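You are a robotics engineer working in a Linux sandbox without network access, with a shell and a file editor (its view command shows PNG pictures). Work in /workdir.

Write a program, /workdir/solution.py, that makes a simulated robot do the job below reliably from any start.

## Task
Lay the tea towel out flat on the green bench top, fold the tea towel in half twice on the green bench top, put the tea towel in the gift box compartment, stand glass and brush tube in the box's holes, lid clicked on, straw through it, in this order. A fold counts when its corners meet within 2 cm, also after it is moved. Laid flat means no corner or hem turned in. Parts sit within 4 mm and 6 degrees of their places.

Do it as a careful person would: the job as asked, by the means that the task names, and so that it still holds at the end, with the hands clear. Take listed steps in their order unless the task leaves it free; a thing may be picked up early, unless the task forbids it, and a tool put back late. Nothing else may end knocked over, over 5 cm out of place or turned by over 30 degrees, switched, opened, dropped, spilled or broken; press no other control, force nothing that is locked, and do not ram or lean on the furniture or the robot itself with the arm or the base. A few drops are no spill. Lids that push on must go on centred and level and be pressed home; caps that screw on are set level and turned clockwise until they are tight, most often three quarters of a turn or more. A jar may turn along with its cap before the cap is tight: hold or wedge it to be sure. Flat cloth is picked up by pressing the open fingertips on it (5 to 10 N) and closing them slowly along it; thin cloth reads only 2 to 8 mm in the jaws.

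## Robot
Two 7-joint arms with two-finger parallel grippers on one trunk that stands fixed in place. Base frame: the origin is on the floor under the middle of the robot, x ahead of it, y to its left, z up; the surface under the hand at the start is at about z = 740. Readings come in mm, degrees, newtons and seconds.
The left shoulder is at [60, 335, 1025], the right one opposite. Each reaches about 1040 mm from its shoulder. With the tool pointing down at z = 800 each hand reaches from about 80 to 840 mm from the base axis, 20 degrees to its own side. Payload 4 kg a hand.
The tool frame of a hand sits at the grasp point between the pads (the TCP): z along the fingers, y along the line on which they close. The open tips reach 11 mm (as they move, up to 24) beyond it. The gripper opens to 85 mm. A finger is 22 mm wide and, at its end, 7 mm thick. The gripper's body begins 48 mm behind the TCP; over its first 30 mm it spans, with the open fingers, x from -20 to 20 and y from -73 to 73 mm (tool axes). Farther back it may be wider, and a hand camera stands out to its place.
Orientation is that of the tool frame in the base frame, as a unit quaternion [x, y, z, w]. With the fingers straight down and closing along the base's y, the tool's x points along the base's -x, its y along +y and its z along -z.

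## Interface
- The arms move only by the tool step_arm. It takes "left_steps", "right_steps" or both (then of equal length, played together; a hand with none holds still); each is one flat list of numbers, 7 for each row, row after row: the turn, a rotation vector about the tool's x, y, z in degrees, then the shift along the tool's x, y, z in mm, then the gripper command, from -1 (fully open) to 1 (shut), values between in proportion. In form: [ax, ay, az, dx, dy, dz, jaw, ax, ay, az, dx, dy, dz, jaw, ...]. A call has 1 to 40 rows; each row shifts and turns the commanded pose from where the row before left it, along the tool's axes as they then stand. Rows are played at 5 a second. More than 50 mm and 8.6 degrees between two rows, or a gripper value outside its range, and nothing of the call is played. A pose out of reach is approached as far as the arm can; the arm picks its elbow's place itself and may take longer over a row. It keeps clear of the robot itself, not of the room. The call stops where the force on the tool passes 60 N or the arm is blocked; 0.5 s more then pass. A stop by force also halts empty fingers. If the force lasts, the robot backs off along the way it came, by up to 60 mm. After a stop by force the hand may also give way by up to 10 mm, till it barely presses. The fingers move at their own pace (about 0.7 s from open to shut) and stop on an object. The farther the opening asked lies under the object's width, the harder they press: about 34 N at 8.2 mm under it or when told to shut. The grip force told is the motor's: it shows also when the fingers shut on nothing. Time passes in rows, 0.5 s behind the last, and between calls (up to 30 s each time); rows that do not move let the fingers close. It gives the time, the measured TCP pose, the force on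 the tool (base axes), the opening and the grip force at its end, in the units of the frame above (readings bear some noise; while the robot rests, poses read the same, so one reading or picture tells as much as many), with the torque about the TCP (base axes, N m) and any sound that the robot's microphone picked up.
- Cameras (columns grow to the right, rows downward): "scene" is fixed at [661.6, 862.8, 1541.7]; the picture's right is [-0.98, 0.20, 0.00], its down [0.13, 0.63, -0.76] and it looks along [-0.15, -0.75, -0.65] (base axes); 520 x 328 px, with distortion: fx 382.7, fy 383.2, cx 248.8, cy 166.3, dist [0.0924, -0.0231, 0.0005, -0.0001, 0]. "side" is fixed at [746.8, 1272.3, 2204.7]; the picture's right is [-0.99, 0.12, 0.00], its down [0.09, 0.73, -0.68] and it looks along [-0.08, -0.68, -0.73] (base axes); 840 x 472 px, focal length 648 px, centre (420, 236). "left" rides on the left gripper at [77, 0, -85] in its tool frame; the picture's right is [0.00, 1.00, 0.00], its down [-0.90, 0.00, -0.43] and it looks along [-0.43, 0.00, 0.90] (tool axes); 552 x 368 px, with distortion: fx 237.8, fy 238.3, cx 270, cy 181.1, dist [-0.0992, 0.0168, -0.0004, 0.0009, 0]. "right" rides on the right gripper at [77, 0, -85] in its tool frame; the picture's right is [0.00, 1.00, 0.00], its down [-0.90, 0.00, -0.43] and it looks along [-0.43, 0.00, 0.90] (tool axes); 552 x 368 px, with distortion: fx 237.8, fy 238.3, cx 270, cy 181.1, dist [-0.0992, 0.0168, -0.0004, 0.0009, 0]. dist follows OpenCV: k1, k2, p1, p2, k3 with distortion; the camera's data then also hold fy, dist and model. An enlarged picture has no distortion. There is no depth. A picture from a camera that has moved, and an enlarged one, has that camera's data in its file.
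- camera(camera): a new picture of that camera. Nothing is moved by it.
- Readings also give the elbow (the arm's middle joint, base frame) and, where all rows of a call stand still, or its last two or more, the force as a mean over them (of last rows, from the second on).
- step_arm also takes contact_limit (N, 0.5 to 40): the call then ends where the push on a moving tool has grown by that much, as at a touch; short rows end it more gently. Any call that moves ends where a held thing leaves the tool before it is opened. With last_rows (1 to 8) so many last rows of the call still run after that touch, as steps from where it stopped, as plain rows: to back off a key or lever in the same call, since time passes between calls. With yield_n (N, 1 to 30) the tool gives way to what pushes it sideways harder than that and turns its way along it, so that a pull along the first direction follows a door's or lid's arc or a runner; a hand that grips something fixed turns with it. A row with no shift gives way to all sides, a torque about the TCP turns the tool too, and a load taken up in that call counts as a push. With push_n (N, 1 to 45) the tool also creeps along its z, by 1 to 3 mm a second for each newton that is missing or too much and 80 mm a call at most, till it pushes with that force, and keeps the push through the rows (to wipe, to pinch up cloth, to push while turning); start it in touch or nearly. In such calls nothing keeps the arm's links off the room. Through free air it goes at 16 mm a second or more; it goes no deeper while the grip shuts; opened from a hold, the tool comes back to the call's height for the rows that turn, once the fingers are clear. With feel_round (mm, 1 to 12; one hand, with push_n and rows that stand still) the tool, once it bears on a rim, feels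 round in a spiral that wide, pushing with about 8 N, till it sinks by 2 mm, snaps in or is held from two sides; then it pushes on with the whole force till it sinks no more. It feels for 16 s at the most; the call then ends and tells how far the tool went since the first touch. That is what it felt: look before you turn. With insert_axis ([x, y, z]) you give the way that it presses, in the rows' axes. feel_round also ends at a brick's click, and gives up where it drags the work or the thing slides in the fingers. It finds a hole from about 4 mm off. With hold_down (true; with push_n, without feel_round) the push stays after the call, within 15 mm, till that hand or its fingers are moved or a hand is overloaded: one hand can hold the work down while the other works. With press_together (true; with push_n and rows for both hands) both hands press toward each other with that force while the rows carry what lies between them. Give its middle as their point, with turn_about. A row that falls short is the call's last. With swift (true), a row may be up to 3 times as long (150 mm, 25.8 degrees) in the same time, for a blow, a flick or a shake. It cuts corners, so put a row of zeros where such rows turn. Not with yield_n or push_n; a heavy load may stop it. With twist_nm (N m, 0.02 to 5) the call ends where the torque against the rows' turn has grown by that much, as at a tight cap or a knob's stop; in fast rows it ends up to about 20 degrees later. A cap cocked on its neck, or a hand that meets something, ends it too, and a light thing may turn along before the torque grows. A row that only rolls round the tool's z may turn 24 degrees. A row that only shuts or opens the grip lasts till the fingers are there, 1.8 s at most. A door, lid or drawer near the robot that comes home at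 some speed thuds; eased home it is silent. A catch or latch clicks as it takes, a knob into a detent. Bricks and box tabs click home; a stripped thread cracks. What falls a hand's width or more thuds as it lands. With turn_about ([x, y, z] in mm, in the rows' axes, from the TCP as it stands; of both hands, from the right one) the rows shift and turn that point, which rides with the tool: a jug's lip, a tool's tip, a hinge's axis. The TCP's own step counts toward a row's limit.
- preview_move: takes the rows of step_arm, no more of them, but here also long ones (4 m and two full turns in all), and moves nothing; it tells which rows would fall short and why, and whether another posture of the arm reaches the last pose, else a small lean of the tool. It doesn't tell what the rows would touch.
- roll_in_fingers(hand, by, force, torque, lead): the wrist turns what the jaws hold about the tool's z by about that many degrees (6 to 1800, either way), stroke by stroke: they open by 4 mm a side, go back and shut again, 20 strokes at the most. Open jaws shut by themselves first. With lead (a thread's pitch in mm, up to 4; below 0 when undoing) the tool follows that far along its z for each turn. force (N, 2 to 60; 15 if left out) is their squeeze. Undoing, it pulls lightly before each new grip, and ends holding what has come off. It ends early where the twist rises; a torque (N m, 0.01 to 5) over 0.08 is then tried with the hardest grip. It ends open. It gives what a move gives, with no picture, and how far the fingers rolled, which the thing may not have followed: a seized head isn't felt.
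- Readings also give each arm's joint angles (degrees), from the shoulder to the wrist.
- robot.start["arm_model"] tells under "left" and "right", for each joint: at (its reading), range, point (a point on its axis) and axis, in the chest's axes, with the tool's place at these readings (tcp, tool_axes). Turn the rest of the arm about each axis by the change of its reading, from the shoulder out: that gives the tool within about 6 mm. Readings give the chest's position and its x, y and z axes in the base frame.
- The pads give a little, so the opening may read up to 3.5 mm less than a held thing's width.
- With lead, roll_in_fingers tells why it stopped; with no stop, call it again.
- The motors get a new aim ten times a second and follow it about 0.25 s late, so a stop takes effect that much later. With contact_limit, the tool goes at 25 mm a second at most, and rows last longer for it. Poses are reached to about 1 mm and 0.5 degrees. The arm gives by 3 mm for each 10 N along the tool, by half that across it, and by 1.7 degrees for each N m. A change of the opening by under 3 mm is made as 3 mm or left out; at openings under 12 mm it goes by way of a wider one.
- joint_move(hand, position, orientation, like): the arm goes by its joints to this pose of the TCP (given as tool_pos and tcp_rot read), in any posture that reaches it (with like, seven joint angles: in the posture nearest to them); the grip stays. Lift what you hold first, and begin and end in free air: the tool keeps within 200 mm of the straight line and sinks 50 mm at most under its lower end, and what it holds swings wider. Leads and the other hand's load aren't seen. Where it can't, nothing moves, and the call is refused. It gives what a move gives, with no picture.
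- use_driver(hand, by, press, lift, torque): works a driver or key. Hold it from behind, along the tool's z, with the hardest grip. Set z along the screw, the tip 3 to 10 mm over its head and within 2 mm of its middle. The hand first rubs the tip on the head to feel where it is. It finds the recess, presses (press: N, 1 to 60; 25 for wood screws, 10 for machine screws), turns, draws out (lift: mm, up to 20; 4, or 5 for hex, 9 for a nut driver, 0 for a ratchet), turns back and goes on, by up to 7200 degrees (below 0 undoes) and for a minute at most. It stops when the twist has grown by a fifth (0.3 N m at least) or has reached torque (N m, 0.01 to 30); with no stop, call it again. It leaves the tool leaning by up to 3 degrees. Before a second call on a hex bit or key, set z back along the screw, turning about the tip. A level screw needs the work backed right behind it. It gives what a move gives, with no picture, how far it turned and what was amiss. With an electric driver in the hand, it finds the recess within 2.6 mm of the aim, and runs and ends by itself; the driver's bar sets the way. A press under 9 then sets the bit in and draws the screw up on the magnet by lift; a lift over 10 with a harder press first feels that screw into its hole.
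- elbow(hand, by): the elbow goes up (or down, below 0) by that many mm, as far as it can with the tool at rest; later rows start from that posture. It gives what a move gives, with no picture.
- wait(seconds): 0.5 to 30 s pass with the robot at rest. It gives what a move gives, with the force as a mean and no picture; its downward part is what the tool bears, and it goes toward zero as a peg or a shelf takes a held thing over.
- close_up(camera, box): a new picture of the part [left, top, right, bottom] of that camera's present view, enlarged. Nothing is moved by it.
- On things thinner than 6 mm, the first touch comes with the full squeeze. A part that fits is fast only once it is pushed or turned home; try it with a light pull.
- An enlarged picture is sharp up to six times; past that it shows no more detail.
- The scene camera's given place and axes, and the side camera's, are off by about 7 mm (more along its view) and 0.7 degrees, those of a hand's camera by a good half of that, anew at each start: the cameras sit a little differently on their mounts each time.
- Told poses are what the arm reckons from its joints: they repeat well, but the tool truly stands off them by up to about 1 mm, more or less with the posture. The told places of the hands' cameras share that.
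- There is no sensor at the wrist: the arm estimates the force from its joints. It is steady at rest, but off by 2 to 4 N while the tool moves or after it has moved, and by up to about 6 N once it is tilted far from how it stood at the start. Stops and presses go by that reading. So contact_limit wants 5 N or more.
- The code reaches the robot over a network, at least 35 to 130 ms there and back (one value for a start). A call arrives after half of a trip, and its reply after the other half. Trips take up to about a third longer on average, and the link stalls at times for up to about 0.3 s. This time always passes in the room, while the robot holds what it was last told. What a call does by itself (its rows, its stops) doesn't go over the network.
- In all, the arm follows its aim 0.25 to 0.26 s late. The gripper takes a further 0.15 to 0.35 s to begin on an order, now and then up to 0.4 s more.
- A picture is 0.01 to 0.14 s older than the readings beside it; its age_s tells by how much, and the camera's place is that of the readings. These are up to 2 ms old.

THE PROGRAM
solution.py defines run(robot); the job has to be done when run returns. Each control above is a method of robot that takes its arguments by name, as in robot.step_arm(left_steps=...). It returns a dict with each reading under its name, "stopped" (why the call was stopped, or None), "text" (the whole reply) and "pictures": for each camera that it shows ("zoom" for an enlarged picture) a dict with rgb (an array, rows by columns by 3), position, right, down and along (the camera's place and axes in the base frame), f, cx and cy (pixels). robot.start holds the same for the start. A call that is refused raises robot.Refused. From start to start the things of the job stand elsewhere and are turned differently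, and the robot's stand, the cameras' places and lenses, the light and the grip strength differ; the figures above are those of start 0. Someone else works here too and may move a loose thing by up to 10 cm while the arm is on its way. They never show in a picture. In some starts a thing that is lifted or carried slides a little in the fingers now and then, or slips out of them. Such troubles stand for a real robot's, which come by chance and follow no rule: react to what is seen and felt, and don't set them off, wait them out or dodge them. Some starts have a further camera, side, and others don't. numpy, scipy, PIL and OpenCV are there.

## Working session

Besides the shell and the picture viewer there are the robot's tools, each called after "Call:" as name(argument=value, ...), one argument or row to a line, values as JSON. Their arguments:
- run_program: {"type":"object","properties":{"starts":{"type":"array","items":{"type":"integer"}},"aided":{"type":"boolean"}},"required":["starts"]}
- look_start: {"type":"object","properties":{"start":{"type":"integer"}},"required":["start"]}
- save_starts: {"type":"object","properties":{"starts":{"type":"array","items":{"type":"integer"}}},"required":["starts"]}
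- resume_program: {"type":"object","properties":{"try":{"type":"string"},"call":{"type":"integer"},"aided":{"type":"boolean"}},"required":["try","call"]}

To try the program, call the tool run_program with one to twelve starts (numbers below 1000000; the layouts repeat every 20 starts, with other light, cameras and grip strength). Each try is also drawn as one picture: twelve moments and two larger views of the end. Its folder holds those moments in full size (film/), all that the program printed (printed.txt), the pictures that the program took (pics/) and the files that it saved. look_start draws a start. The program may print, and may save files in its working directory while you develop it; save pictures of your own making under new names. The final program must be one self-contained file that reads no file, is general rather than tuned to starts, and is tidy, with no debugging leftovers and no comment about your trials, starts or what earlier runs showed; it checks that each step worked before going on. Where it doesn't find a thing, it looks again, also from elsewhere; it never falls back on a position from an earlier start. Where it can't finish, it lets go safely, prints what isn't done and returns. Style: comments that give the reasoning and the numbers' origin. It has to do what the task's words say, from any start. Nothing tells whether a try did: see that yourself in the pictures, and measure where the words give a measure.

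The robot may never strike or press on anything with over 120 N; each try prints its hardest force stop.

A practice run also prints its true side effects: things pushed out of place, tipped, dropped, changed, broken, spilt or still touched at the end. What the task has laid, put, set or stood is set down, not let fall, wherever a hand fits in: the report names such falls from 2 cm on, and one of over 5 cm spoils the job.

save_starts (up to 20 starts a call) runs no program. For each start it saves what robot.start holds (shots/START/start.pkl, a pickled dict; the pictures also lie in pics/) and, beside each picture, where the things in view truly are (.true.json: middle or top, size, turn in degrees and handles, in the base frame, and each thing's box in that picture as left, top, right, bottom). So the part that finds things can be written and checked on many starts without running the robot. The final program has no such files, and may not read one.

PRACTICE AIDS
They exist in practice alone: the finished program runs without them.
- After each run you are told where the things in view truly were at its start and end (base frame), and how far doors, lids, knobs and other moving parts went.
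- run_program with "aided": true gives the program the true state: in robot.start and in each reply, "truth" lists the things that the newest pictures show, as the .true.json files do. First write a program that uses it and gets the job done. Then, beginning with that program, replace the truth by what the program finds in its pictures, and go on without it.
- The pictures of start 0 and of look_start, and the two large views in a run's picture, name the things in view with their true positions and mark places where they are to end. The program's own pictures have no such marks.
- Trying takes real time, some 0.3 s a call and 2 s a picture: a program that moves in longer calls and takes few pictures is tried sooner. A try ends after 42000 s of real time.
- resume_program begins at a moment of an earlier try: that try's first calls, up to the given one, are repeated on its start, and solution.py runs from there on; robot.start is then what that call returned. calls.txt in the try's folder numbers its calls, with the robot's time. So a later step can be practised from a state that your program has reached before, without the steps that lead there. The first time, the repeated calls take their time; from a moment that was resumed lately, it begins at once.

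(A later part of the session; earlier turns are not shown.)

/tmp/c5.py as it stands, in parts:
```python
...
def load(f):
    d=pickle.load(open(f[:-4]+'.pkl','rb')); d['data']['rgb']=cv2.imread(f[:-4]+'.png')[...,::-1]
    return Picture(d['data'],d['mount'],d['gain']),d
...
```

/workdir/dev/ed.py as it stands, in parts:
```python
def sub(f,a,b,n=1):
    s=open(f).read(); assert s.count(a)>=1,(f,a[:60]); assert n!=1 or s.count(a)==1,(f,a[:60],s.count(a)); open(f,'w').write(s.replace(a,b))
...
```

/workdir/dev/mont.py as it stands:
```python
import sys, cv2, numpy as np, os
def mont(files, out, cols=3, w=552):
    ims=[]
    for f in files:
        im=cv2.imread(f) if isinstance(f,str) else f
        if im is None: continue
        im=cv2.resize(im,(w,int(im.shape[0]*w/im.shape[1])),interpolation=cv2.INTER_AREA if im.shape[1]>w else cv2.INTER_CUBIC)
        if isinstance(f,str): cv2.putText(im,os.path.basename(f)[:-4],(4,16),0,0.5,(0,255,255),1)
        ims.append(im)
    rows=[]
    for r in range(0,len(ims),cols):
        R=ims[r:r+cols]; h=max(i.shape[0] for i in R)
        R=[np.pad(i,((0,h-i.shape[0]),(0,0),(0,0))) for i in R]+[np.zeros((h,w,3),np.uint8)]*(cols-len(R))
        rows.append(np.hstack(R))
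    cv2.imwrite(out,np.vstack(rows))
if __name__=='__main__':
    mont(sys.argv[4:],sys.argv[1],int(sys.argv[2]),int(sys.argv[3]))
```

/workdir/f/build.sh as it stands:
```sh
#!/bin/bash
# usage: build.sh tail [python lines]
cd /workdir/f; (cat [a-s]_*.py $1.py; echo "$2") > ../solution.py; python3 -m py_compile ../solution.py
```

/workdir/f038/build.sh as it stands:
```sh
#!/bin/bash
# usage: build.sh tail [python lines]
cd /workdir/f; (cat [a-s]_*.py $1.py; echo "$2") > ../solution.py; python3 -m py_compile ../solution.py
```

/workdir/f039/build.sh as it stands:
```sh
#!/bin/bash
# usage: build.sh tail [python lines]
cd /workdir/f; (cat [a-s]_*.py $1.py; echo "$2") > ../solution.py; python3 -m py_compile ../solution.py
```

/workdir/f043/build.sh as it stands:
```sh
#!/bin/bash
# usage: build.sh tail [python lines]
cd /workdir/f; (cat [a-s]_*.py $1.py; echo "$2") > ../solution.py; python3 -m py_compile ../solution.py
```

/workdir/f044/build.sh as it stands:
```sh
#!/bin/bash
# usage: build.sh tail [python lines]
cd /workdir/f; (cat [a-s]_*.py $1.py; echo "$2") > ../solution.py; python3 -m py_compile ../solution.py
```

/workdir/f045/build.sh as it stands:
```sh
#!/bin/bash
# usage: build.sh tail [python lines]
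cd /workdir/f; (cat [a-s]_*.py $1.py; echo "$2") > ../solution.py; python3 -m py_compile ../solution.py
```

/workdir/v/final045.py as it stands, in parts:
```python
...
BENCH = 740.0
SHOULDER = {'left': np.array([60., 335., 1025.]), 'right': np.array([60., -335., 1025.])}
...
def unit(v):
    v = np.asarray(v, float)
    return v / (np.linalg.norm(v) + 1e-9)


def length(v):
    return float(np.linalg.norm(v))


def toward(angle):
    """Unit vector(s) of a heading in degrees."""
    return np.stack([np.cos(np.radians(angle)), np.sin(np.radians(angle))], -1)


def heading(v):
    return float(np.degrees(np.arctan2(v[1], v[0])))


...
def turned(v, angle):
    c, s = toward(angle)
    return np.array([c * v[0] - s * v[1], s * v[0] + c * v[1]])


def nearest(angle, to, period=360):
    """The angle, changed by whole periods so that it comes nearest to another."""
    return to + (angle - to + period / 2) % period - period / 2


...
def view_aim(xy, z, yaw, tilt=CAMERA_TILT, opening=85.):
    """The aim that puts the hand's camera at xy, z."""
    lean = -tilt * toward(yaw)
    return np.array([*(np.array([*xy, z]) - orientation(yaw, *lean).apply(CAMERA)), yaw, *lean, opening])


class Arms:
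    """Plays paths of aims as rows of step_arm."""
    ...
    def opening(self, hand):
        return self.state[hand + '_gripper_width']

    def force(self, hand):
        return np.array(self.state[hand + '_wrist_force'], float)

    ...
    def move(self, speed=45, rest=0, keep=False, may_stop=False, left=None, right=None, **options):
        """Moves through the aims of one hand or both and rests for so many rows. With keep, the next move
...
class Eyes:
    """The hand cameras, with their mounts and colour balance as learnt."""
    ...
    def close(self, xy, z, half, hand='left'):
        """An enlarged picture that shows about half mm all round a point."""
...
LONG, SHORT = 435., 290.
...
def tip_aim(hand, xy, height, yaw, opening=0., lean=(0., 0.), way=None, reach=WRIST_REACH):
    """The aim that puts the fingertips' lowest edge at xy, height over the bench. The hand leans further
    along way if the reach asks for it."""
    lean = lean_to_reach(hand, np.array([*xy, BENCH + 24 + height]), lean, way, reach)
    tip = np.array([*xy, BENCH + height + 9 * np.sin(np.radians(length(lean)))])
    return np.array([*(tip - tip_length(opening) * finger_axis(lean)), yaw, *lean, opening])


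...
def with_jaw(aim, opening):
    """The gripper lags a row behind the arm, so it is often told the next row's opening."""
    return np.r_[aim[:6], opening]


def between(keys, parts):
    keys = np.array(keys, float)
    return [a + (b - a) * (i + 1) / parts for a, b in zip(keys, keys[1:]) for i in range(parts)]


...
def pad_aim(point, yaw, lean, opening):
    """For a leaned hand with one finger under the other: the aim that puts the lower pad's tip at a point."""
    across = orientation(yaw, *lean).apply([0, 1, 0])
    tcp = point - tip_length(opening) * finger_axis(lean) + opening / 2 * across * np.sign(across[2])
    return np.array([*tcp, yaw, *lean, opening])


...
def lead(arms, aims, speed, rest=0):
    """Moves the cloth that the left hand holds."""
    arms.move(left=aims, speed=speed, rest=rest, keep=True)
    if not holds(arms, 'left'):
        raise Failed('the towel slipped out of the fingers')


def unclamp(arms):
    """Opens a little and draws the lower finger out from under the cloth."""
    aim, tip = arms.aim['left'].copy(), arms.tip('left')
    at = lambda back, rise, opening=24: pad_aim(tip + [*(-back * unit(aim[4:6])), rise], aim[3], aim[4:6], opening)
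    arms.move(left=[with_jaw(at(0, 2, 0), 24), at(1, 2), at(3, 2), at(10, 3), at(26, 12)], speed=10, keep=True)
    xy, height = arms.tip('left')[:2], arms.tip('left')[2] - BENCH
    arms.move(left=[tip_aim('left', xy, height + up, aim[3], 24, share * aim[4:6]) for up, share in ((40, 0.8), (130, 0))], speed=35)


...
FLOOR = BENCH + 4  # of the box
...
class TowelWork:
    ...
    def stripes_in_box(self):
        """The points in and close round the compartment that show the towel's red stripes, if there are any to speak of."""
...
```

View /tmp/m.png

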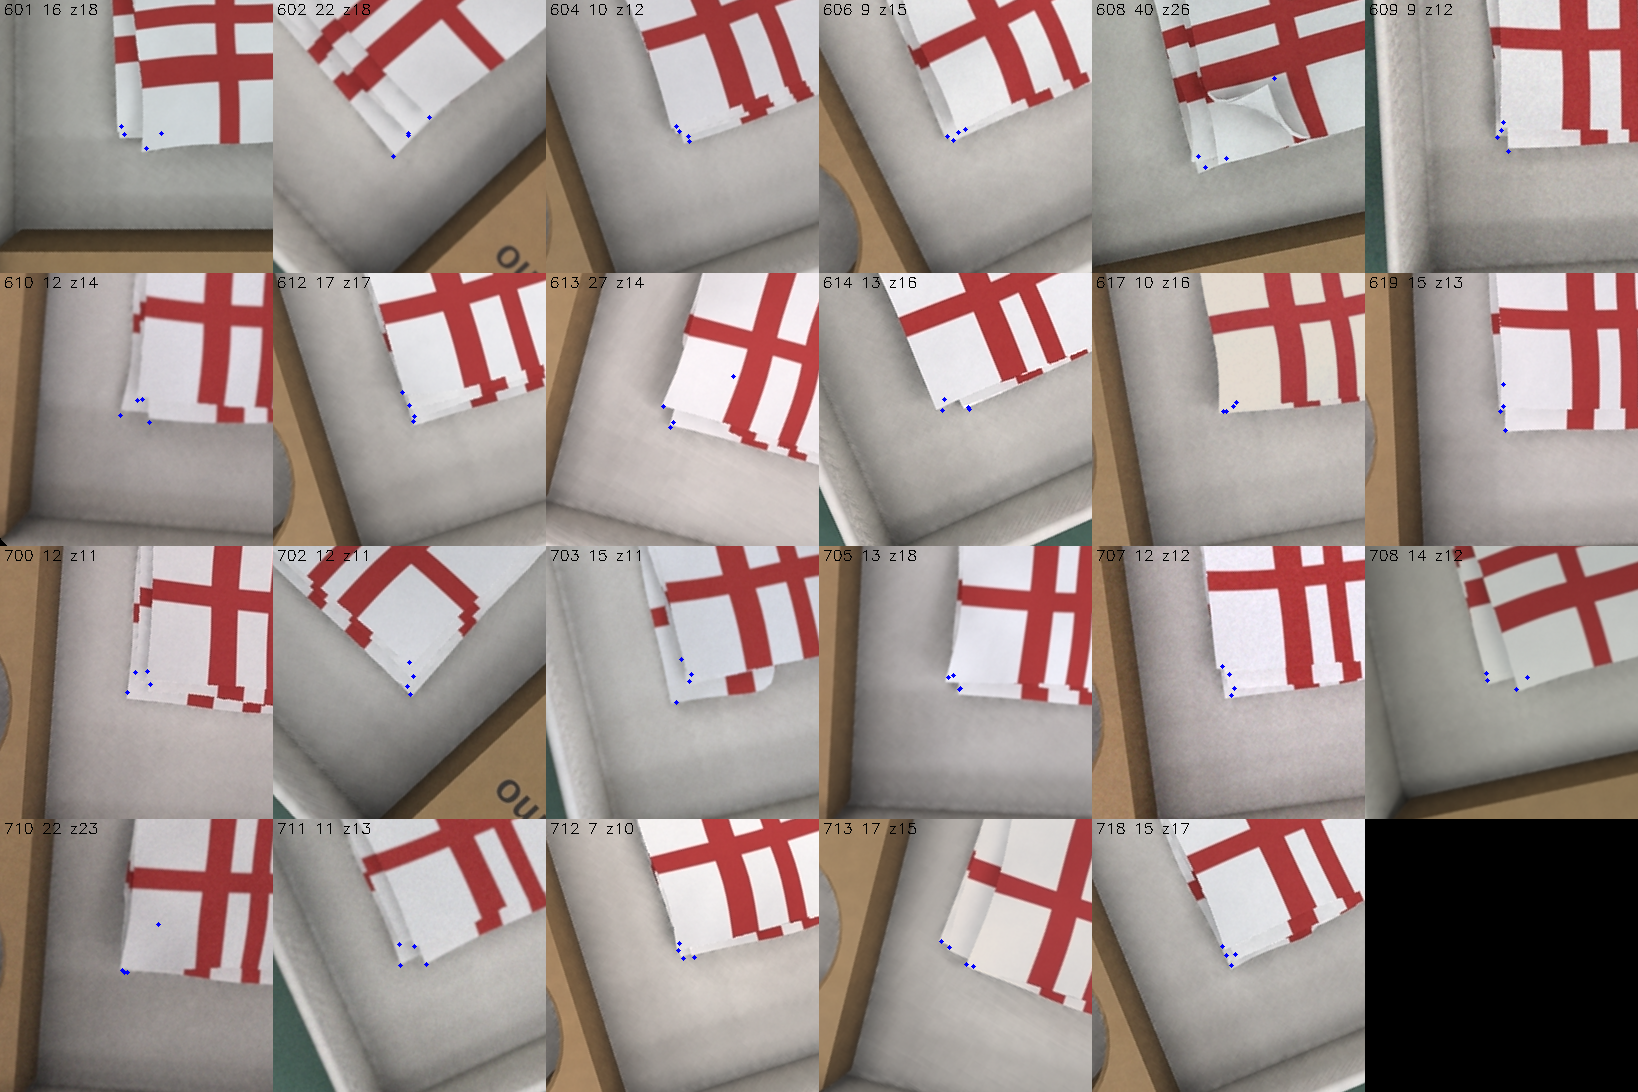

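```bash
cd /workdir; sed -n 195,212p runs/045_start912/calls.txt | tr '\n' ';'; cat > f/t_box.py <<'E'
import os
def run(robot):
    try: exp(robot)
    except Exception: print(traceback.format_exc())
def exp(robot):
    arms = Arms(robot); eyes = Eyes(arms); eyes.mount['left'] = np.load('/workdir/runs/045_start912/mount.npy'); arms.aim['left'][6] = 0
    yaw = arms.aim['left'][3]; way = toward(yaw - 270); hangs = np.hypot(LONG, SHORT) / 2 - 28
    end = arms.tip('left')[:2] - (hangs + 45) * way
    over = lambda ahead, height, tilt: tip_aim('left', end + ahead * way, height, yaw, lean=tilt * way)
    def pk(tag):
        tip = arms.tip('left'); CFG['tag'] = tag; eyes.close(tip[:2] if tip[2] < 800 or tag == 'hang' else end, min(tip[2], 770) if tag != 'hang' else tip[2], 90)
        t = eyes.fresh.get('tea towel')
        if not t: return print(tag, 'unseen')
        c = np.array(t['own_corners']); fr = lambda p: [*np.round(turned(p[:2] - end, -heading(way))).astype(int).tolist(), round(p[2] - 744)]
        print(tag, 'max', round(max(length(a - b) for a in c for b in c)), [fr(k) for k in c], 'tip', fr(tip), 'w', arms.opening('left'), 'F', arms.force('left').round().tolist())
    def last(tag='box'):
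        arms.move(left=view_aim(end + 60 * way, 1060, 180 + heading(end - SHOULDER['left'][:2]), 20)); pk(tag)
    n = int(os.path.basename(os.getcwd()).split('_')[0]) if os.path.basename(os.getcwd())[:3].isdigit() else -1
    V = {}; exec(open('/workdir/dev/variants.py').read(), {**globals(), **locals()}, V)
    print('run', n, os.getcwd(), 'yaw', yaw, 'end', end)
    V['TABLE'].get(n, V['TABLE'][46])()
E
cat > dev/variants.py <<'E'
def base():
    pk('hang')
    keys = [(hangs + 45, hangs + 10, 10), (hangs - 20, hangs + 5, 10), (hangs * 0.55, hangs * 0.55, 22), (25, 38, 33), (0, 18, 33)]
    lead(arms, [over(*key) for key in between(keys, 3)], 22)
    pk('laid')
    aim, tip = arms.aim['left'].copy(), arms.tip('left')
    at = lambda back, rise, opening=24: pad_aim(tip + [*(-back * unit(aim[4:6])), rise], aim[3], aim[4:6], opening)
    arms.move(left=[with_jaw(at(0, 2, 0), 24), at(1, 2), at(3, 2), at(10, 3), at(26, 12)], speed=10, keep=True)
    pk('drawn')
    xy, height = arms.tip('left')[:2], arms.tip('left')[2] - BENCH
    arms.move(left=[tip_aim('left', xy, height + up, aim[3], 24, share * aim[4:6]) for up, share in ((40, 0.8), (130, 0))], speed=35)
    last()
TABLE = {46: base}
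E
f/build.sh t_box
```

```text
195 454.9 s step_arm;196 458.3 s step_arm;197 460.9 s step_arm;198 461.0 s camera;199 461.1 s close_up;200 463.6 s step_arm;201 463.7 s camera;202 466.5 s step_arm;203 473.9 s step_arm;204 479.5 s step_arm;205 481.5 s step_arm;206 483.5 s step_arm;207 487.5 s step_arm;208 487.6 s close_up;209 490.0 s step_arm;210 490.1 s camera;211 490.2 s close_up;212 492.7 s step_arm;
```

```bash
cd /workdir; python3 - <<'E'
exec(open('dev/ed.py').read())
sub('f/t_box.py',"V = {}; exec(open('/workdir/dev/variants.py').read(), {**globals(), **locals()}, V)","V = {**globals(), **locals()}; exec(open('/workdir/dev/variants.py').read(), V)")
E
f/build.sh t_box
```

```text
(no output)
```

Call:
resume_program(
  try="045_start912",
  call=203,
  aided=true,
)

```text
start 912: the program ran to its end; ended at 488 s after 8 calls; force stops 0; side effects: none; picture: runs/046_start912/film.png
truly, at the start (base frame, mm): tea towel middle [459.0, 380.0, 762.0], its own corners [[592.0, 455.0, 757.0], [560.0, 375.0, 743.0], [359.0, 328.0, 741.0], [433.0, 436.0, 763.0]], 23% lying open; green bench top top [630.0, 230.0, 740.0], turned 90.0 degrees; gift box compartment top [568.0, -44.0, 744.0], turned -72.0 degrees; gift box middle [557.0, -10.0, 760.0], turned -72.0 degrees; gift glass middle [297.0, -73.0, 801.0], turned 92.0 degrees; short steel straw middle [299.0, -143.0, 822.0], turned 92.0 degrees; green brush tube middle [302.0, -199.0, 801.0], turned 92.0 degrees; dark gift lid middle [293.0, 9.0, 753.0], turned 92.0 degrees; narrow parts tray middle [297.0, -91.0, 754.0], turned -88.0 degrees
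truly, at the end (base frame, mm): tea towel middle [573.0, -30.0, 749.0], its own corners [[457.0, 2.0, 761.0], [466.0, 2.0, 770.0], [450.0, 0.0, 745.0], [454.0, 0.0, 753.0]], 26% lying open; green bench top top [630.0, 230.0, 740.0], turned 90.0 degrees; gift box compartment top [568.0, -44.0, 744.0], turned -72.0 degrees; gift box middle [557.0, -10.0, 760.0], turned -72.0 degrees; gift glass middle [297.0, -73.0, 801.0], turned 92.0 degrees; short steel straw middle [299.0, -143.0, 822.0], turned 92.0 degrees; green brush tube middle [302.0, -199.0, 801.0], turned 92.0 degrees; dark gift lid middle [293.0, 9.0, 753.0], turned 92.0 degrees; narrow parts tray middle [297.0, -91.0, 754.0], turned -88.0 degrees
run 46 /workdir/runs/046_start912 yaw 253.95296661073849 end [490.72316854  -7.57578011]
hang max 6 [[264, 3, 273], [266, 7, 272], [263, 1, 272], [264, 3, 272]] tip [278, 0, 246] w 3.9 F [-3.0, 1.0, 2.0]
laid max 6 [[-15, 0, 45], [-13, 4, 45], [-16, -1, 43], [-15, -1, 43]] tip [2, 0, 19] w 4.5 F [0.0, -1.0, 4.0]
drawn max 14 [[-22, 2, 38], [-12, 4, 41], [-25, 0, 36], [-23, 0, 36]] tip [-14, -1, 36] w 24.3 F [0.0, 2.0, 2.0]
box max 30 [[-35, 0, 17], [-26, 2, 26], [-41, -4, 1], [-37, -3, 9]] tip [24, 16, 200] w 85.2 F [-2.0, -1.0, 0.0]
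```

```bash
cd /workdir; ls runs | tail -2; cat runs/046*/printed.txt
```

```text
045_start918
046_start912
run 46 /workdir/runs/046_start912 yaw 253.95296661073849 end [490.72316854  -7.57578011]
hang max 6 [[264, 3, 273], [266, 7, 272], [263, 1, 272], [264, 3, 272]] tip [278, 0, 246] w 3.9 F [-3.0, 1.0, 2.0]
laid max 6 [[-15, 0, 45], [-13, 4, 45], [-16, -1, 43], [-15, -1, 43]] tip [2, 0, 19] w 4.5 F [0.0, -1.0, 4.0]
drawn max 14 [[-22, 2, 38], [-12, 4, 41], [-25, 0, 36], [-23, 0, 36]] tip [-14, -1, 36] w 24.3 F [0.0, 2.0, 2.0]
box max 30 [[-35, 0, 17], [-26, 2, 26], [-41, -4, 1], [-37, -3, 9]] tip [24, 16, 200] w 85.2 F [-2.0, -1.0, 0.0]
```

```bash
cd /workdir; ls runs/046_start912; python3 dev/mont.py /tmp/m.png 4 420 runs/046_start912/s0*.png
```

```text
calls.txt
film
film.png
pics
printed.txt
s01_hang.pkl
s01_hang.png
s02_laid.pkl
s02_laid.png
s03_drawn.pkl
s03_drawn.png
s04_box.pkl
s04_box.png
solution.py
```

View /tmp/m.png

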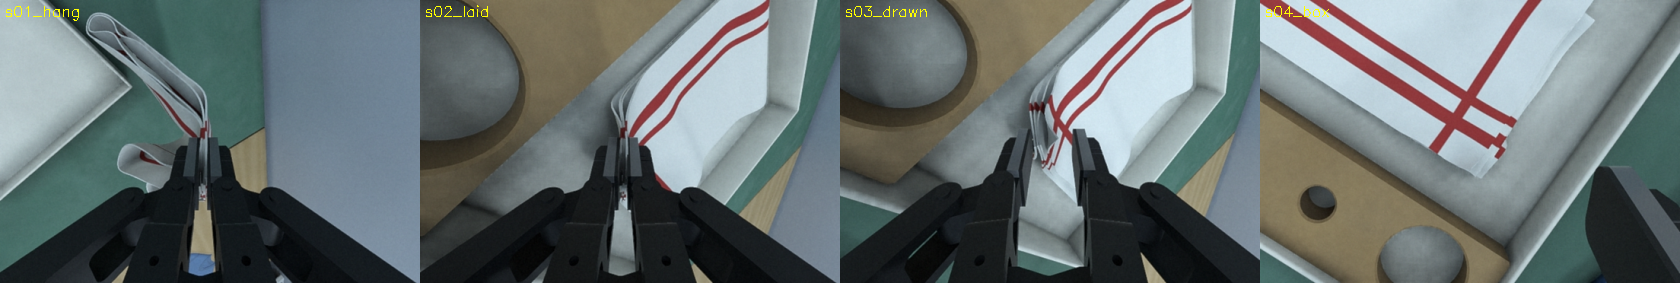

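```bash
cd /workdir; cat > dev/variants.py <<'E'
def lay(tail, speed=22):
    keys = [(hangs + 45, hangs + 10, 10), (hangs - 20, hangs + 5, 10), (hangs * 0.55, hangs * 0.55, 22)] + tail
    lead(arms, [over(*key) for key in between(keys, 3)], speed)
def release(path, opening=24, peek=False):
    aim, tip = arms.aim['left'].copy(), arms.tip('left')
    at = lambda back, rise, opening=opening: pad_aim(tip + [*(-back * unit(aim[4:6])), rise], aim[3], aim[4:6], opening)
    arms.move(left=[with_jaw(at(0, 2, 0), opening), at(1, 2), at(3, 2)] + [at(*p) for p in path], speed=10, keep=True)
    if peek: pk('drawn')
    xy, height = arms.tip('left')[:2], arms.tip('left')[2] - BENCH
    arms.move(left=[tip_aim('left', xy, height + up, aim[3], opening, share * aim[4:6]) for up, share in ((40, 0.8), (130, 0))], speed=35)
def iron(h, a=45, b=-38, speed=13):
    y = nearest(heading(-way) + 90, 180 + heading(end - SHOULDER['left'][:2]), 180)
    aims = [tip_aim('left', end + ahead * way, 4 + height, y) for ahead, height in ((a, 70), (a, h + 6), (a - 6, h), (b, h), (b - 3, 60))]
    arms.move(left=aims[0]); arms.move(left=aims[1:4], speed=[25, speed, speed], keep=True); print('F', arms.force('left')); arms.move(left=aims[4], speed=30)
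def v47():
    lay([(25, 58, 33), (0, 42, 33)]); pk('laid'); release([(10, 3), (26, 6)], peek=True); last()
def v48():
    lay([(25, 50, 42), (0, 36, 50)]); pk('laid'); release([(10, 3), (26, 8)], peek=True); last()
def v49():
    lay([(25, 38, 33), (0, 18, 33)]); release([(10, 3), (26, 12)]); last(); iron(10); last('ironed')
TABLE = {46: v47, 47: v47, 48: v48, 49: v49}
E
```

```text
(no output)
```

Call:
resume_program(
  try="045_start912",
  call=203,
  aided=true,
)

```text
start 912: the program ran to its end; ended at 489 s after 7 calls; force stops 0; side effects: none; picture: runs/047_start912/film.png
truly, at the start (base frame, mm): tea towel middle [459.0, 380.0, 762.0], its own corners [[592.0, 455.0, 757.0], [560.0, 375.0, 743.0], [359.0, 328.0, 741.0], [433.0, 436.0, 763.0]], 23% lying open; green bench top top [630.0, 230.0, 740.0], turned 90.0 degrees; gift box compartment top [568.0, -44.0, 744.0], turned -72.0 degrees; gift box middle [557.0, -10.0, 760.0], turned -72.0 degrees; gift glass middle [297.0, -73.0, 801.0], turned 92.0 degrees; short steel straw middle [299.0, -143.0, 822.0], turned 92.0 degrees; green brush tube middle [302.0, -199.0, 801.0], turned 92.0 degrees; dark gift lid middle [293.0, 9.0, 753.0], turned 92.0 degrees; narrow parts tray middle [297.0, -91.0, 754.0], turned -88.0 degrees
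truly, at the end (base frame, mm): tea towel middle [568.0, -27.0, 750.0], its own corners [[449.0, -3.0, 759.0], [457.0, -1.0, 767.0], [442.0, -4.0, 745.0], [445.0, -5.0, 751.0]], 26% lying open; green bench top top [630.0, 230.0, 740.0], turned 90.0 degrees; gift box compartment top [568.0, -44.0, 744.0], turned -72.0 degrees; gift box middle [557.0, -10.0, 760.0], turned -72.0 degrees; gift glass middle [297.0, -73.0, 801.0], turned 92.0 degrees; short steel straw middle [299.0, -143.0, 822.0], turned 92.0 degrees; green brush tube middle [302.0, -199.0, 801.0], turned 92.0 degrees; dark gift lid middle [293.0, 9.0, 753.0], turned 92.0 degrees; narrow parts tray middle [297.0, -91.0, 754.0], turned -88.0 degrees
run 47 /workdir/runs/047_start912 yaw 253.95296661073849 end [490.72316854  -7.57578011]
laid max 7 [[-15, 0, 68], [-14, 4, 68], [-17, -2, 66], [-16, -1, 66]] tip [0, -1, 42] w 3.9 F [-2.0, 0.0, 1.0]
drawn max 27 [[-41, -7, 15], [-34, -3, 23], [-48, -10, 1], [-45, -10, 7]] tip [-14, 0, 54] w 24.0 F [-1.0, 1.0, 1.0]
box max 27 [[-41, -7, 15], [-34, -3, 23], [-48, -10, 1], [-45, -10, 7]] tip [22, 15, 200] w 84.9 F [-2.0, 0.0, 1.0]
```

```bash
cd /workdir; python3 - <<'E'
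import cv2,glob,sys
sys.path.insert(0,'dev'); from mont import mont
fs=sorted(glob.glob('runs/047_start912/s0*.png')); print([cv2.imread(f).shape for f in fs])
mont(fs[1:],'/tmp/m.png',2,800)
E
```

```text
[(372, 552, 3), (372, 552, 3), (372, 552, 3)]
```

View /tmp/m.png

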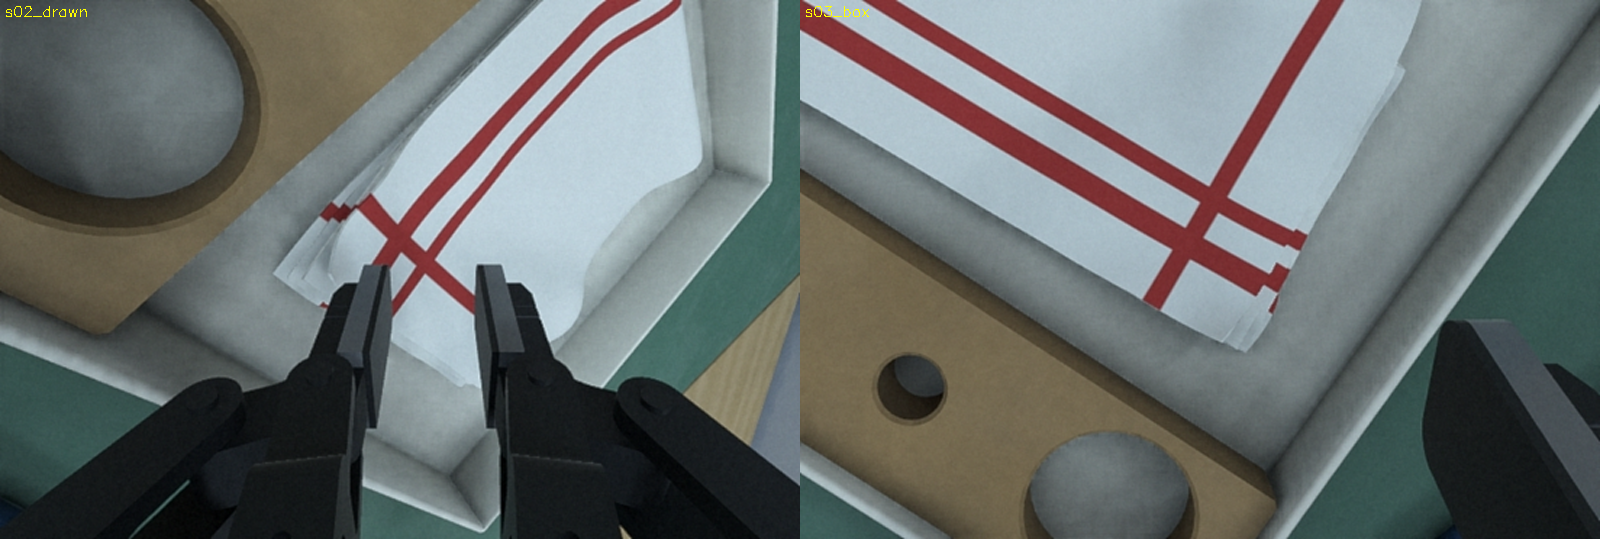

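```bash
cd /workdir; cat >> dev/variants.py <<'E'
def look(tag):
    arms.move(left=tip_aim('left', end + 5 * way, 75, yaw, 0, 12 * way)); pk(tag)
def press(ahead, h, rest=5):
    y = nearest(heading(-way) + 90, yaw, 180)
    at = lambda height: tip_aim('left', end + ahead * way, 4 + height, y)
    arms.move(left=at(50)); arms.move(left=[at(h + 12), at(h)], speed=[25, 6], rest=rest, keep=True); print('F', arms.force('left')); arms.move(left=at(50), speed=30)
def iron(h, a=15, b=-52, speed=13):
    y = nearest(heading(-way) + 90, yaw, 180)
    aims = [tip_aim('left', end + ahead * way, 4 + height, y) for ahead, height in ((a, 50), (a, h + 6), (a - 6, h), (b, h), (b - 1, 60))]
    arms.move(left=aims[0]); arms.move(left=aims[1:4], speed=[25, speed, speed], keep=True); print('F', arms.force('left')); arms.move(left=aims[4], speed=30)
def v48():
    lay([(25, 38, 33), (0, 18, 33)]); release([(10, 3), (26, 12)]); look('base')
    iron(11); look('iron11'); iron(7); look('iron7'); press(-30, 1); look('press'); iron(4); look('iron4')
TABLE = {46: v48}
E
```

```text
(no output)
```

Call:
resume_program(
  try="045_start912",
  call=203,
  aided=true,
)

```text
start 912: the program ran to its end; ended at 510 s after 25 calls; force stops 0; side effects: none; picture: runs/048_start912/film.png
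truly, at the start (base frame, mm): tea towel middle [459.0, 380.0, 762.0], its own corners [[592.0, 455.0, 757.0], [560.0, 375.0, 743.0], [359.0, 328.0, 741.0], [433.0, 436.0, 763.0]], 23% lying open; green bench top top [630.0, 230.0, 740.0], turned 90.0 degrees; gift box compartment top [568.0, -44.0, 744.0], turned -72.0 degrees; gift box middle [557.0, -10.0, 760.0], turned -72.0 degrees; gift glass middle [297.0, -73.0, 801.0], turned 92.0 degrees; short steel straw middle [299.0, -143.0, 822.0], turned 92.0 degrees; green brush tube middle [302.0, -199.0, 801.0], turned 92.0 degrees; dark gift lid middle [293.0, 9.0, 753.0], turned 92.0 degrees; narrow parts tray middle [297.0, -91.0, 754.0], turned -88.0 degrees
truly, at the end (base frame, mm): tea towel middle [515.0, -15.0, 749.0], its own corners [[400.0, 18.0, 757.0], [409.0, 21.0, 768.0], [400.0, 18.0, 745.0], [399.0, 18.0, 749.0]], 25% lying open; green bench top top [630.0, 230.0, 740.0], turned 90.0 degrees; gift box compartment top [565.0, -44.0, 744.0], turned -72.0 degrees; gift box middle [554.0, -9.0, 760.0], turned -72.0 degrees; gift glass middle [297.0, -73.0, 801.0], turned 92.0 degrees; short steel straw middle [299.0, -143.0, 822.0], turned 92.0 degrees; green brush tube middle [302.0, -199.0, 801.0], turned 92.0 degrees; dark gift lid middle [293.0, 9.0, 753.0], turned 92.0 degrees; narrow parts tray middle [297.0, -91.0, 754.0], turned -88.0 degrees
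run 48 /workdir/runs/048_start912 yaw 253.95296661073849 end [490.72316854  -7.57578011]
base max 24 [[-35, -1, 13], [-28, 2, 21], [-42, -3, 1], [-37, -3, 6]] tip [5, 1, 72] w 0.0 F [-0.0, -0.0, 2.0]
F [ 1.2 -1.1  1.4]
iron11 max 23 [[-36, -1, 12], [-29, 2, 20], [-42, -3, 1], [-38, -3, 5]] tip [5, -1, 72] w 0.0 F [-3.0, 0.0, -0.0]
F [-0.7 -1.2  1.5]
iron7 max 19 [[-39, 0, 8], [-37, 3, 18], [-44, -2, 1], [-41, -2, 3]] tip [6, 0, 73] w 0.0 F [-2.0, -0.0, 0.0]
F [-2.5  0.4  7.8]
press max 18 [[-39, 0, 8], [-36, 3, 17], [-44, -2, 1], [-41, -3, 3]] tip [5, 0, 72] w 0.0 F [-1.0, -2.0, 2.0]
F [ 1.6 -0.1  3.7]
iron4 max 25 [[-94, 0, 13], [-86, 5, 24], [-94, 0, 1], [-95, -1, 5]] tip [5, 0, 73] w 0.0 F [-1.0, -0.0, 1.0]
```

```bash
cd /workdir; python3 dev/mont.py /tmp/m.png 3 552 runs/048_start912/s0*.png
```

```text
(no output)
```

View /tmp/m.png

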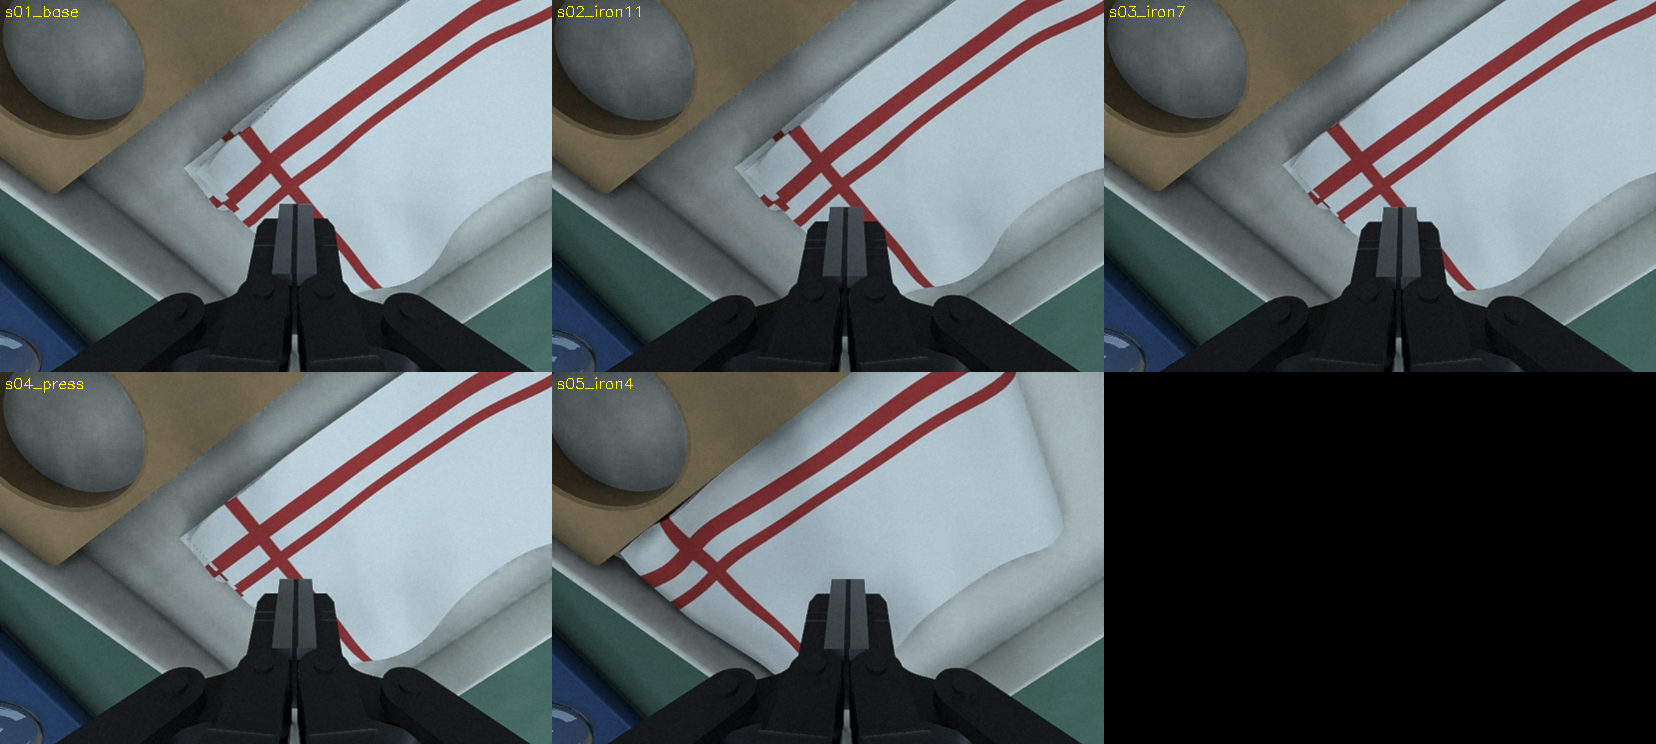

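```bash
cd /workdir; cat >> dev/variants.py <<'E'
def v49():
    lay([(25, 38, 33), (0, 18, 33)]); release([(10, 3), (26, 12)]); look('base')
    iron(8, 6, -40); look('iron8'); iron(6.7, 6, -40); look('iron6.7'); iron(5.5, 6, -40); look('iron5.5')
TABLE = {46: v49}
E
```

```text
(no output)
```

Call:
resume_program(
  try="045_start912",
  call=203,
  aided=true,
)

```text
start 912: the program ran to its end; ended at 502 s after 20 calls; force stops 0; side effects: none; picture: runs/049_start912/film.png
truly, at the start (base frame, mm): tea towel middle [459.0, 380.0, 762.0], its own corners [[592.0, 455.0, 757.0], [560.0, 375.0, 743.0], [359.0, 328.0, 741.0], [433.0, 436.0, 763.0]], 23% lying open; green bench top top [630.0, 230.0, 740.0], turned 90.0 degrees; gift box compartment top [568.0, -44.0, 744.0], turned -72.0 degrees; gift box middle [557.0, -10.0, 760.0], turned -72.0 degrees; gift glass middle [297.0, -73.0, 801.0], turned 92.0 degrees; short steel straw middle [299.0, -143.0, 822.0], turned 92.0 degrees; green brush tube middle [302.0, -199.0, 801.0], turned 92.0 degrees; dark gift lid middle [293.0, 9.0, 753.0], turned 92.0 degrees; narrow parts tray middle [297.0, -91.0, 754.0], turned -88.0 degrees
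truly, at the end (base frame, mm): tea towel middle [514.0, -17.0, 751.0], its own corners [[404.0, 18.0, 751.0], [428.0, 23.0, 762.0], [403.0, 18.0, 745.0], [402.0, 17.0, 747.0]], 23% lying open; green bench top top [630.0, 230.0, 740.0], turned 90.0 degrees; gift box compartment top [568.0, -44.0, 744.0], turned -72.0 degrees; gift box middle [557.0, -10.0, 760.0], turned -72.0 degrees; gift glass middle [297.0, -73.0, 801.0], turned 92.0 degrees; short steel straw middle [299.0, -143.0, 822.0], turned 92.0 degrees; green brush tube middle [302.0, -199.0, 801.0], turned 92.0 degrees; dark gift lid middle [293.0, 9.0, 753.0], turned 92.0 degrees; narrow parts tray middle [297.0, -91.0, 754.0], turned -88.0 degrees
run 49 /workdir/runs/049_start912 yaw 253.95296661073849 end [490.72316854  -7.57578011]
base max 24 [[-35, -1, 12], [-28, 2, 21], [-42, -3, 2], [-38, -3, 6]] tip [6, 1, 74] w 0.0 F [-0.0, 1.0, 2.0]
F [-0.5 -1.7 -0.3]
iron8 max 19 [[-41, 0, 8], [-39, 3, 18], [-46, -1, 1], [-43, -2, 3]] tip [4, 0, 72] w 0.0 F [-3.0, 2.0, 2.0]
F [ 0.7 -1.1  1.9]
iron6.7 max 19 [[-81, 1, 8], [-79, 4, 18], [-86, -1, 1], [-84, -2, 3]] tip [6, 0, 72] w 0.0 F [-0.0, -0.0, 0.0]
F [0.9 0.4 2.1]
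iron5.5 max 31 [[-90, 1, 7], [-69, 12, 18], [-91, 0, 1], [-92, -1, 3]] tip [5, 1, 71] w 0.0 F [-2.0, -0.0, 0.0]
```

```bash
cd /workdir; grep -h -E "^FOLD2|^  beyond" runs/043_*/log.txt | cut -c1-200 | tail -40
```

```text
FOLD2 216 153 patch 632 side -1 ['max', 8, 'xy', 7, [[3, 2, 3], [-2, 2, 6], [2, -2, 1], [-4, 0, 3]]]
  beyond [-1.5, -2.0]
FOLD2 216 151 patch 726 side 1 ['max', 8, 'xy', 7, [[-1, -4, 7], [-1, 0, 6], [2, 2, 4], [0, 3, 3]]]
  beyond [-3.0, 0.5]
FOLD2 215 155 patch 576 side -1 ['max', 16, 'xy', 16, [[4, 1, 5], [2, 2, 7], [4, -3, 1], [-10, 1, 3]]]
  beyond [0.0, -0.5]
FOLD2 217 152 patch 576 side -1 ['max', 10, 'xy', 6, [[-1, -2, 10], [-2, -1, 9], [3, 2, 2], [1, 2, 1]]]
  beyond [-1.5, -3.5]
FOLD2 216 155 patch 666 side -1 ['max', 8, 'xy', 8, [[2, 0, 3], [-3, 0, 6], [3, 3, 9], [-3, -2, 9]]]
  beyond [1.5, 4.0]
FOLD2 218 153 patch 582 side 1 ['max', 12, 'xy', 12, [[6, -2, 3], [2, 0, 1], [0, 2, 5], [-6, 0, 4]]]
  beyond [-1.5, -1.0]
FOLD2 220 150 patch 564 side -1 ['max', 10, 'xy', 6, [[0, 0, 10], [2, 2, 9], [1, 0, 7], [-3, -2, 1]]]
  beyond [-1.5, -0.5]
FOLD2 222 152 patch 760 side -1 ['max', 13, 'xy', 13, [[1, -3, 3], [-6, -1, 6], [6, 3, 8], [0, 1, 9]]]
  beyond [6.0, 2.5]
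FOLD2 220 151 patch 490 side -1 ['max', 8, 'xy', 8, [[2, 4, 5], [-2, 0, 2], [2, -4, 6], [-2, -2, 5]]]
  beyond [3.0, -3.5]
FOLD2 222 155 patch 699 side -1 ['max', 15, 'xy', 12, [[0, -3, 2], [-4, -5, 1], [2, 3, 11], [2, 5, 10]]]
  beyond [1.5, -2.0]
FOLD2 216 151 patch 675 side -1 ['max', 11, 'xy', 6, [[2, -1, 1], [0, 0, 3], [2, 1, 4], [-4, -1, 10]]]
  beyond [0.0, -2.0]
```

```bash
cd /workdir; cat >> dev/variants.py <<'E'
def v50():
    lay([(25, 38, 33), (0, 18, 33)]); release([(10, 3), (26, 12)]); look('base')
    iron(7.5, 2, -25); look('iron7.5'); iron(6.5, -8, -35); look('again6.5')
TABLE = {46: v50}
E
```

```text
(no output)
```

Call:
resume_program(
  try="045_start912",
  call=203,
  aided=true,
)

```text
start 912: the program ran to its end; ended at 494 s after 15 calls; force stops 0; side effects: none; picture: runs/050_start912/film.png
truly, at the start (base frame, mm): tea towel middle [459.0, 380.0, 762.0], its own corners [[592.0, 455.0, 757.0], [560.0, 375.0, 743.0], [359.0, 328.0, 741.0], [433.0, 436.0, 763.0]], 23% lying open; green bench top top [630.0, 230.0, 740.0], turned 90.0 degrees; gift box compartment top [568.0, -44.0, 744.0], turned -72.0 degrees; gift box middle [557.0, -10.0, 760.0], turned -72.0 degrees; gift glass middle [297.0, -73.0, 801.0], turned 92.0 degrees; short steel straw middle [299.0, -143.0, 822.0], turned 92.0 degrees; green brush tube middle [302.0, -199.0, 801.0], turned 92.0 degrees; dark gift lid middle [293.0, 9.0, 753.0], turned 92.0 degrees; narrow parts tray middle [297.0, -91.0, 754.0], turned -88.0 degrees
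truly, at the end (base frame, mm): tea towel middle [533.0, -20.0, 749.0], its own corners [[415.0, 13.0, 752.0], [419.0, 15.0, 761.0], [410.0, 14.0, 745.0], [412.0, 12.0, 747.0]], 26% lying open; green bench top top [630.0, 230.0, 740.0], turned 90.0 degrees; gift box compartment top [568.0, -44.0, 744.0], turned -72.0 degrees; gift box middle [557.0, -10.0, 760.0], turned -72.0 degrees; gift glass middle [297.0, -73.0, 801.0], turned 92.0 degrees; short steel straw middle [299.0, -143.0, 822.0], turned 92.0 degrees; green brush tube middle [302.0, -199.0, 801.0], turned 92.0 degrees; dark gift lid middle [293.0, 9.0, 753.0], turned 92.0 degrees; narrow parts tray middle [297.0, -91.0, 754.0], turned -88.0 degrees
run 50 /workdir/runs/050_start912 yaw 253.95296661073849 end [490.72316854  -7.57578011]
base max 24 [[-35, -1, 13], [-28, 2, 21], [-42, -3, 1], [-37, -3, 6]] tip [5, 0, 73] w 0.0 F [-0.0, 0.0, 2.0]
F [-0.3 -0.2  1.1]
iron7.5 max 18 [[-57, -1, 8], [-53, 1, 17], [-61, -3, 1], [-58, -3, 3]] tip [4, 0, 72] w 0.0 F [0.0, -0.0, 1.0]
F [-0.8 -0.6  2.5]
again6.5 max 18 [[-78, -1, 8], [-75, 2, 17], [-84, -2, 1], [-81, -3, 3]] tip [4, 1, 72] w 0.0 F [0.0, 0.0, 1.0]
```

```bash
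cd /workdir; python3 - <<'E'
exec(open('dev/ed.py').read())
s=open('f/g_cloth.py').read().rstrip('\n')+'''


def even_out(arms, at, out, level):
    """Bent in the jaws, the upper layers of a stack have slid back from its corner by about 7 mm. The shut fingertips,
    as high as the loose stack, stroke them out again. The stroke is short, because the whole stack may come along."""
    aim = lambda ahead, height: tip_aim('left', at + ahead * out, level + height, arms.aim['left'][3])
    arms.move(left=aim(-2, 50))
    arms.move(left=[aim(-2, 13.5), aim(4, 7.5), aim(23, 7.5), aim(24, 60)], speed=[25, 13, 13, 30])


'''
open('f/g_cloth.py','w').write(s)
sub('f/g_steps.py',"""        unclamp(arms)
        stripes = self.stripes_in_box()
""","""        unclamp(arms)
        even_out(arms, end, -way, FLOOR - BENCH)
        stripes = self.stripes_in_box()
""")
E
f/build.sh t_run; ALL=1 python3 dev/dryc.py 9 q 2>&1 | tail -8; python3 dev/strip.py solution.py; python3 -m py_compile solution.py; diff v/final045.py solution.py; python3 -m pyflakes solution.py 2>&1 | head
```

```text
open False
start 1 [ True] 481
open True
curl [np.float64(-0.1), np.float64(1.9)]
-- out
JOINT MOVE left [-4. 15. -4. 79.  1. 86. -0.]
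JOINT MOVE right [-21.  17. -28.  79.   8.  86.  -7.]
done 360.80000000000007
undefined set()
unused ['_', '__init__', 'run']
unused attrs set()
1615 lines; longest 144
892a893,900
> def even_out(arms, at, out, level):
>     """Bent in the jaws, the upper layers of a stack have slid back from its corner by about 7 mm. The shut fingertips,
>     as high as the loose stack, stroke them out again. The stroke is short, because the whole stack may come along."""
>     aim = lambda ahead, height: tip_aim('left', at + ahead * out, level + height, arms.aim['left'][3])
>     arms.move(left=aim(-2, 50))
>     arms.move(left=[aim(-2, 13.5), aim(4, 7.5), aim(23, 7.5), aim(24, 60)], speed=[25, 13, 13, 30])
> 
> 
1249a1258
>         even_out(arms, end, -way, FLOOR - BENCH)
python3.13: No module named pyflakes
```

```bash
cd /workdir; cp solution.py v/final051.py; cp -r f f051
```

```text
(no output)
```

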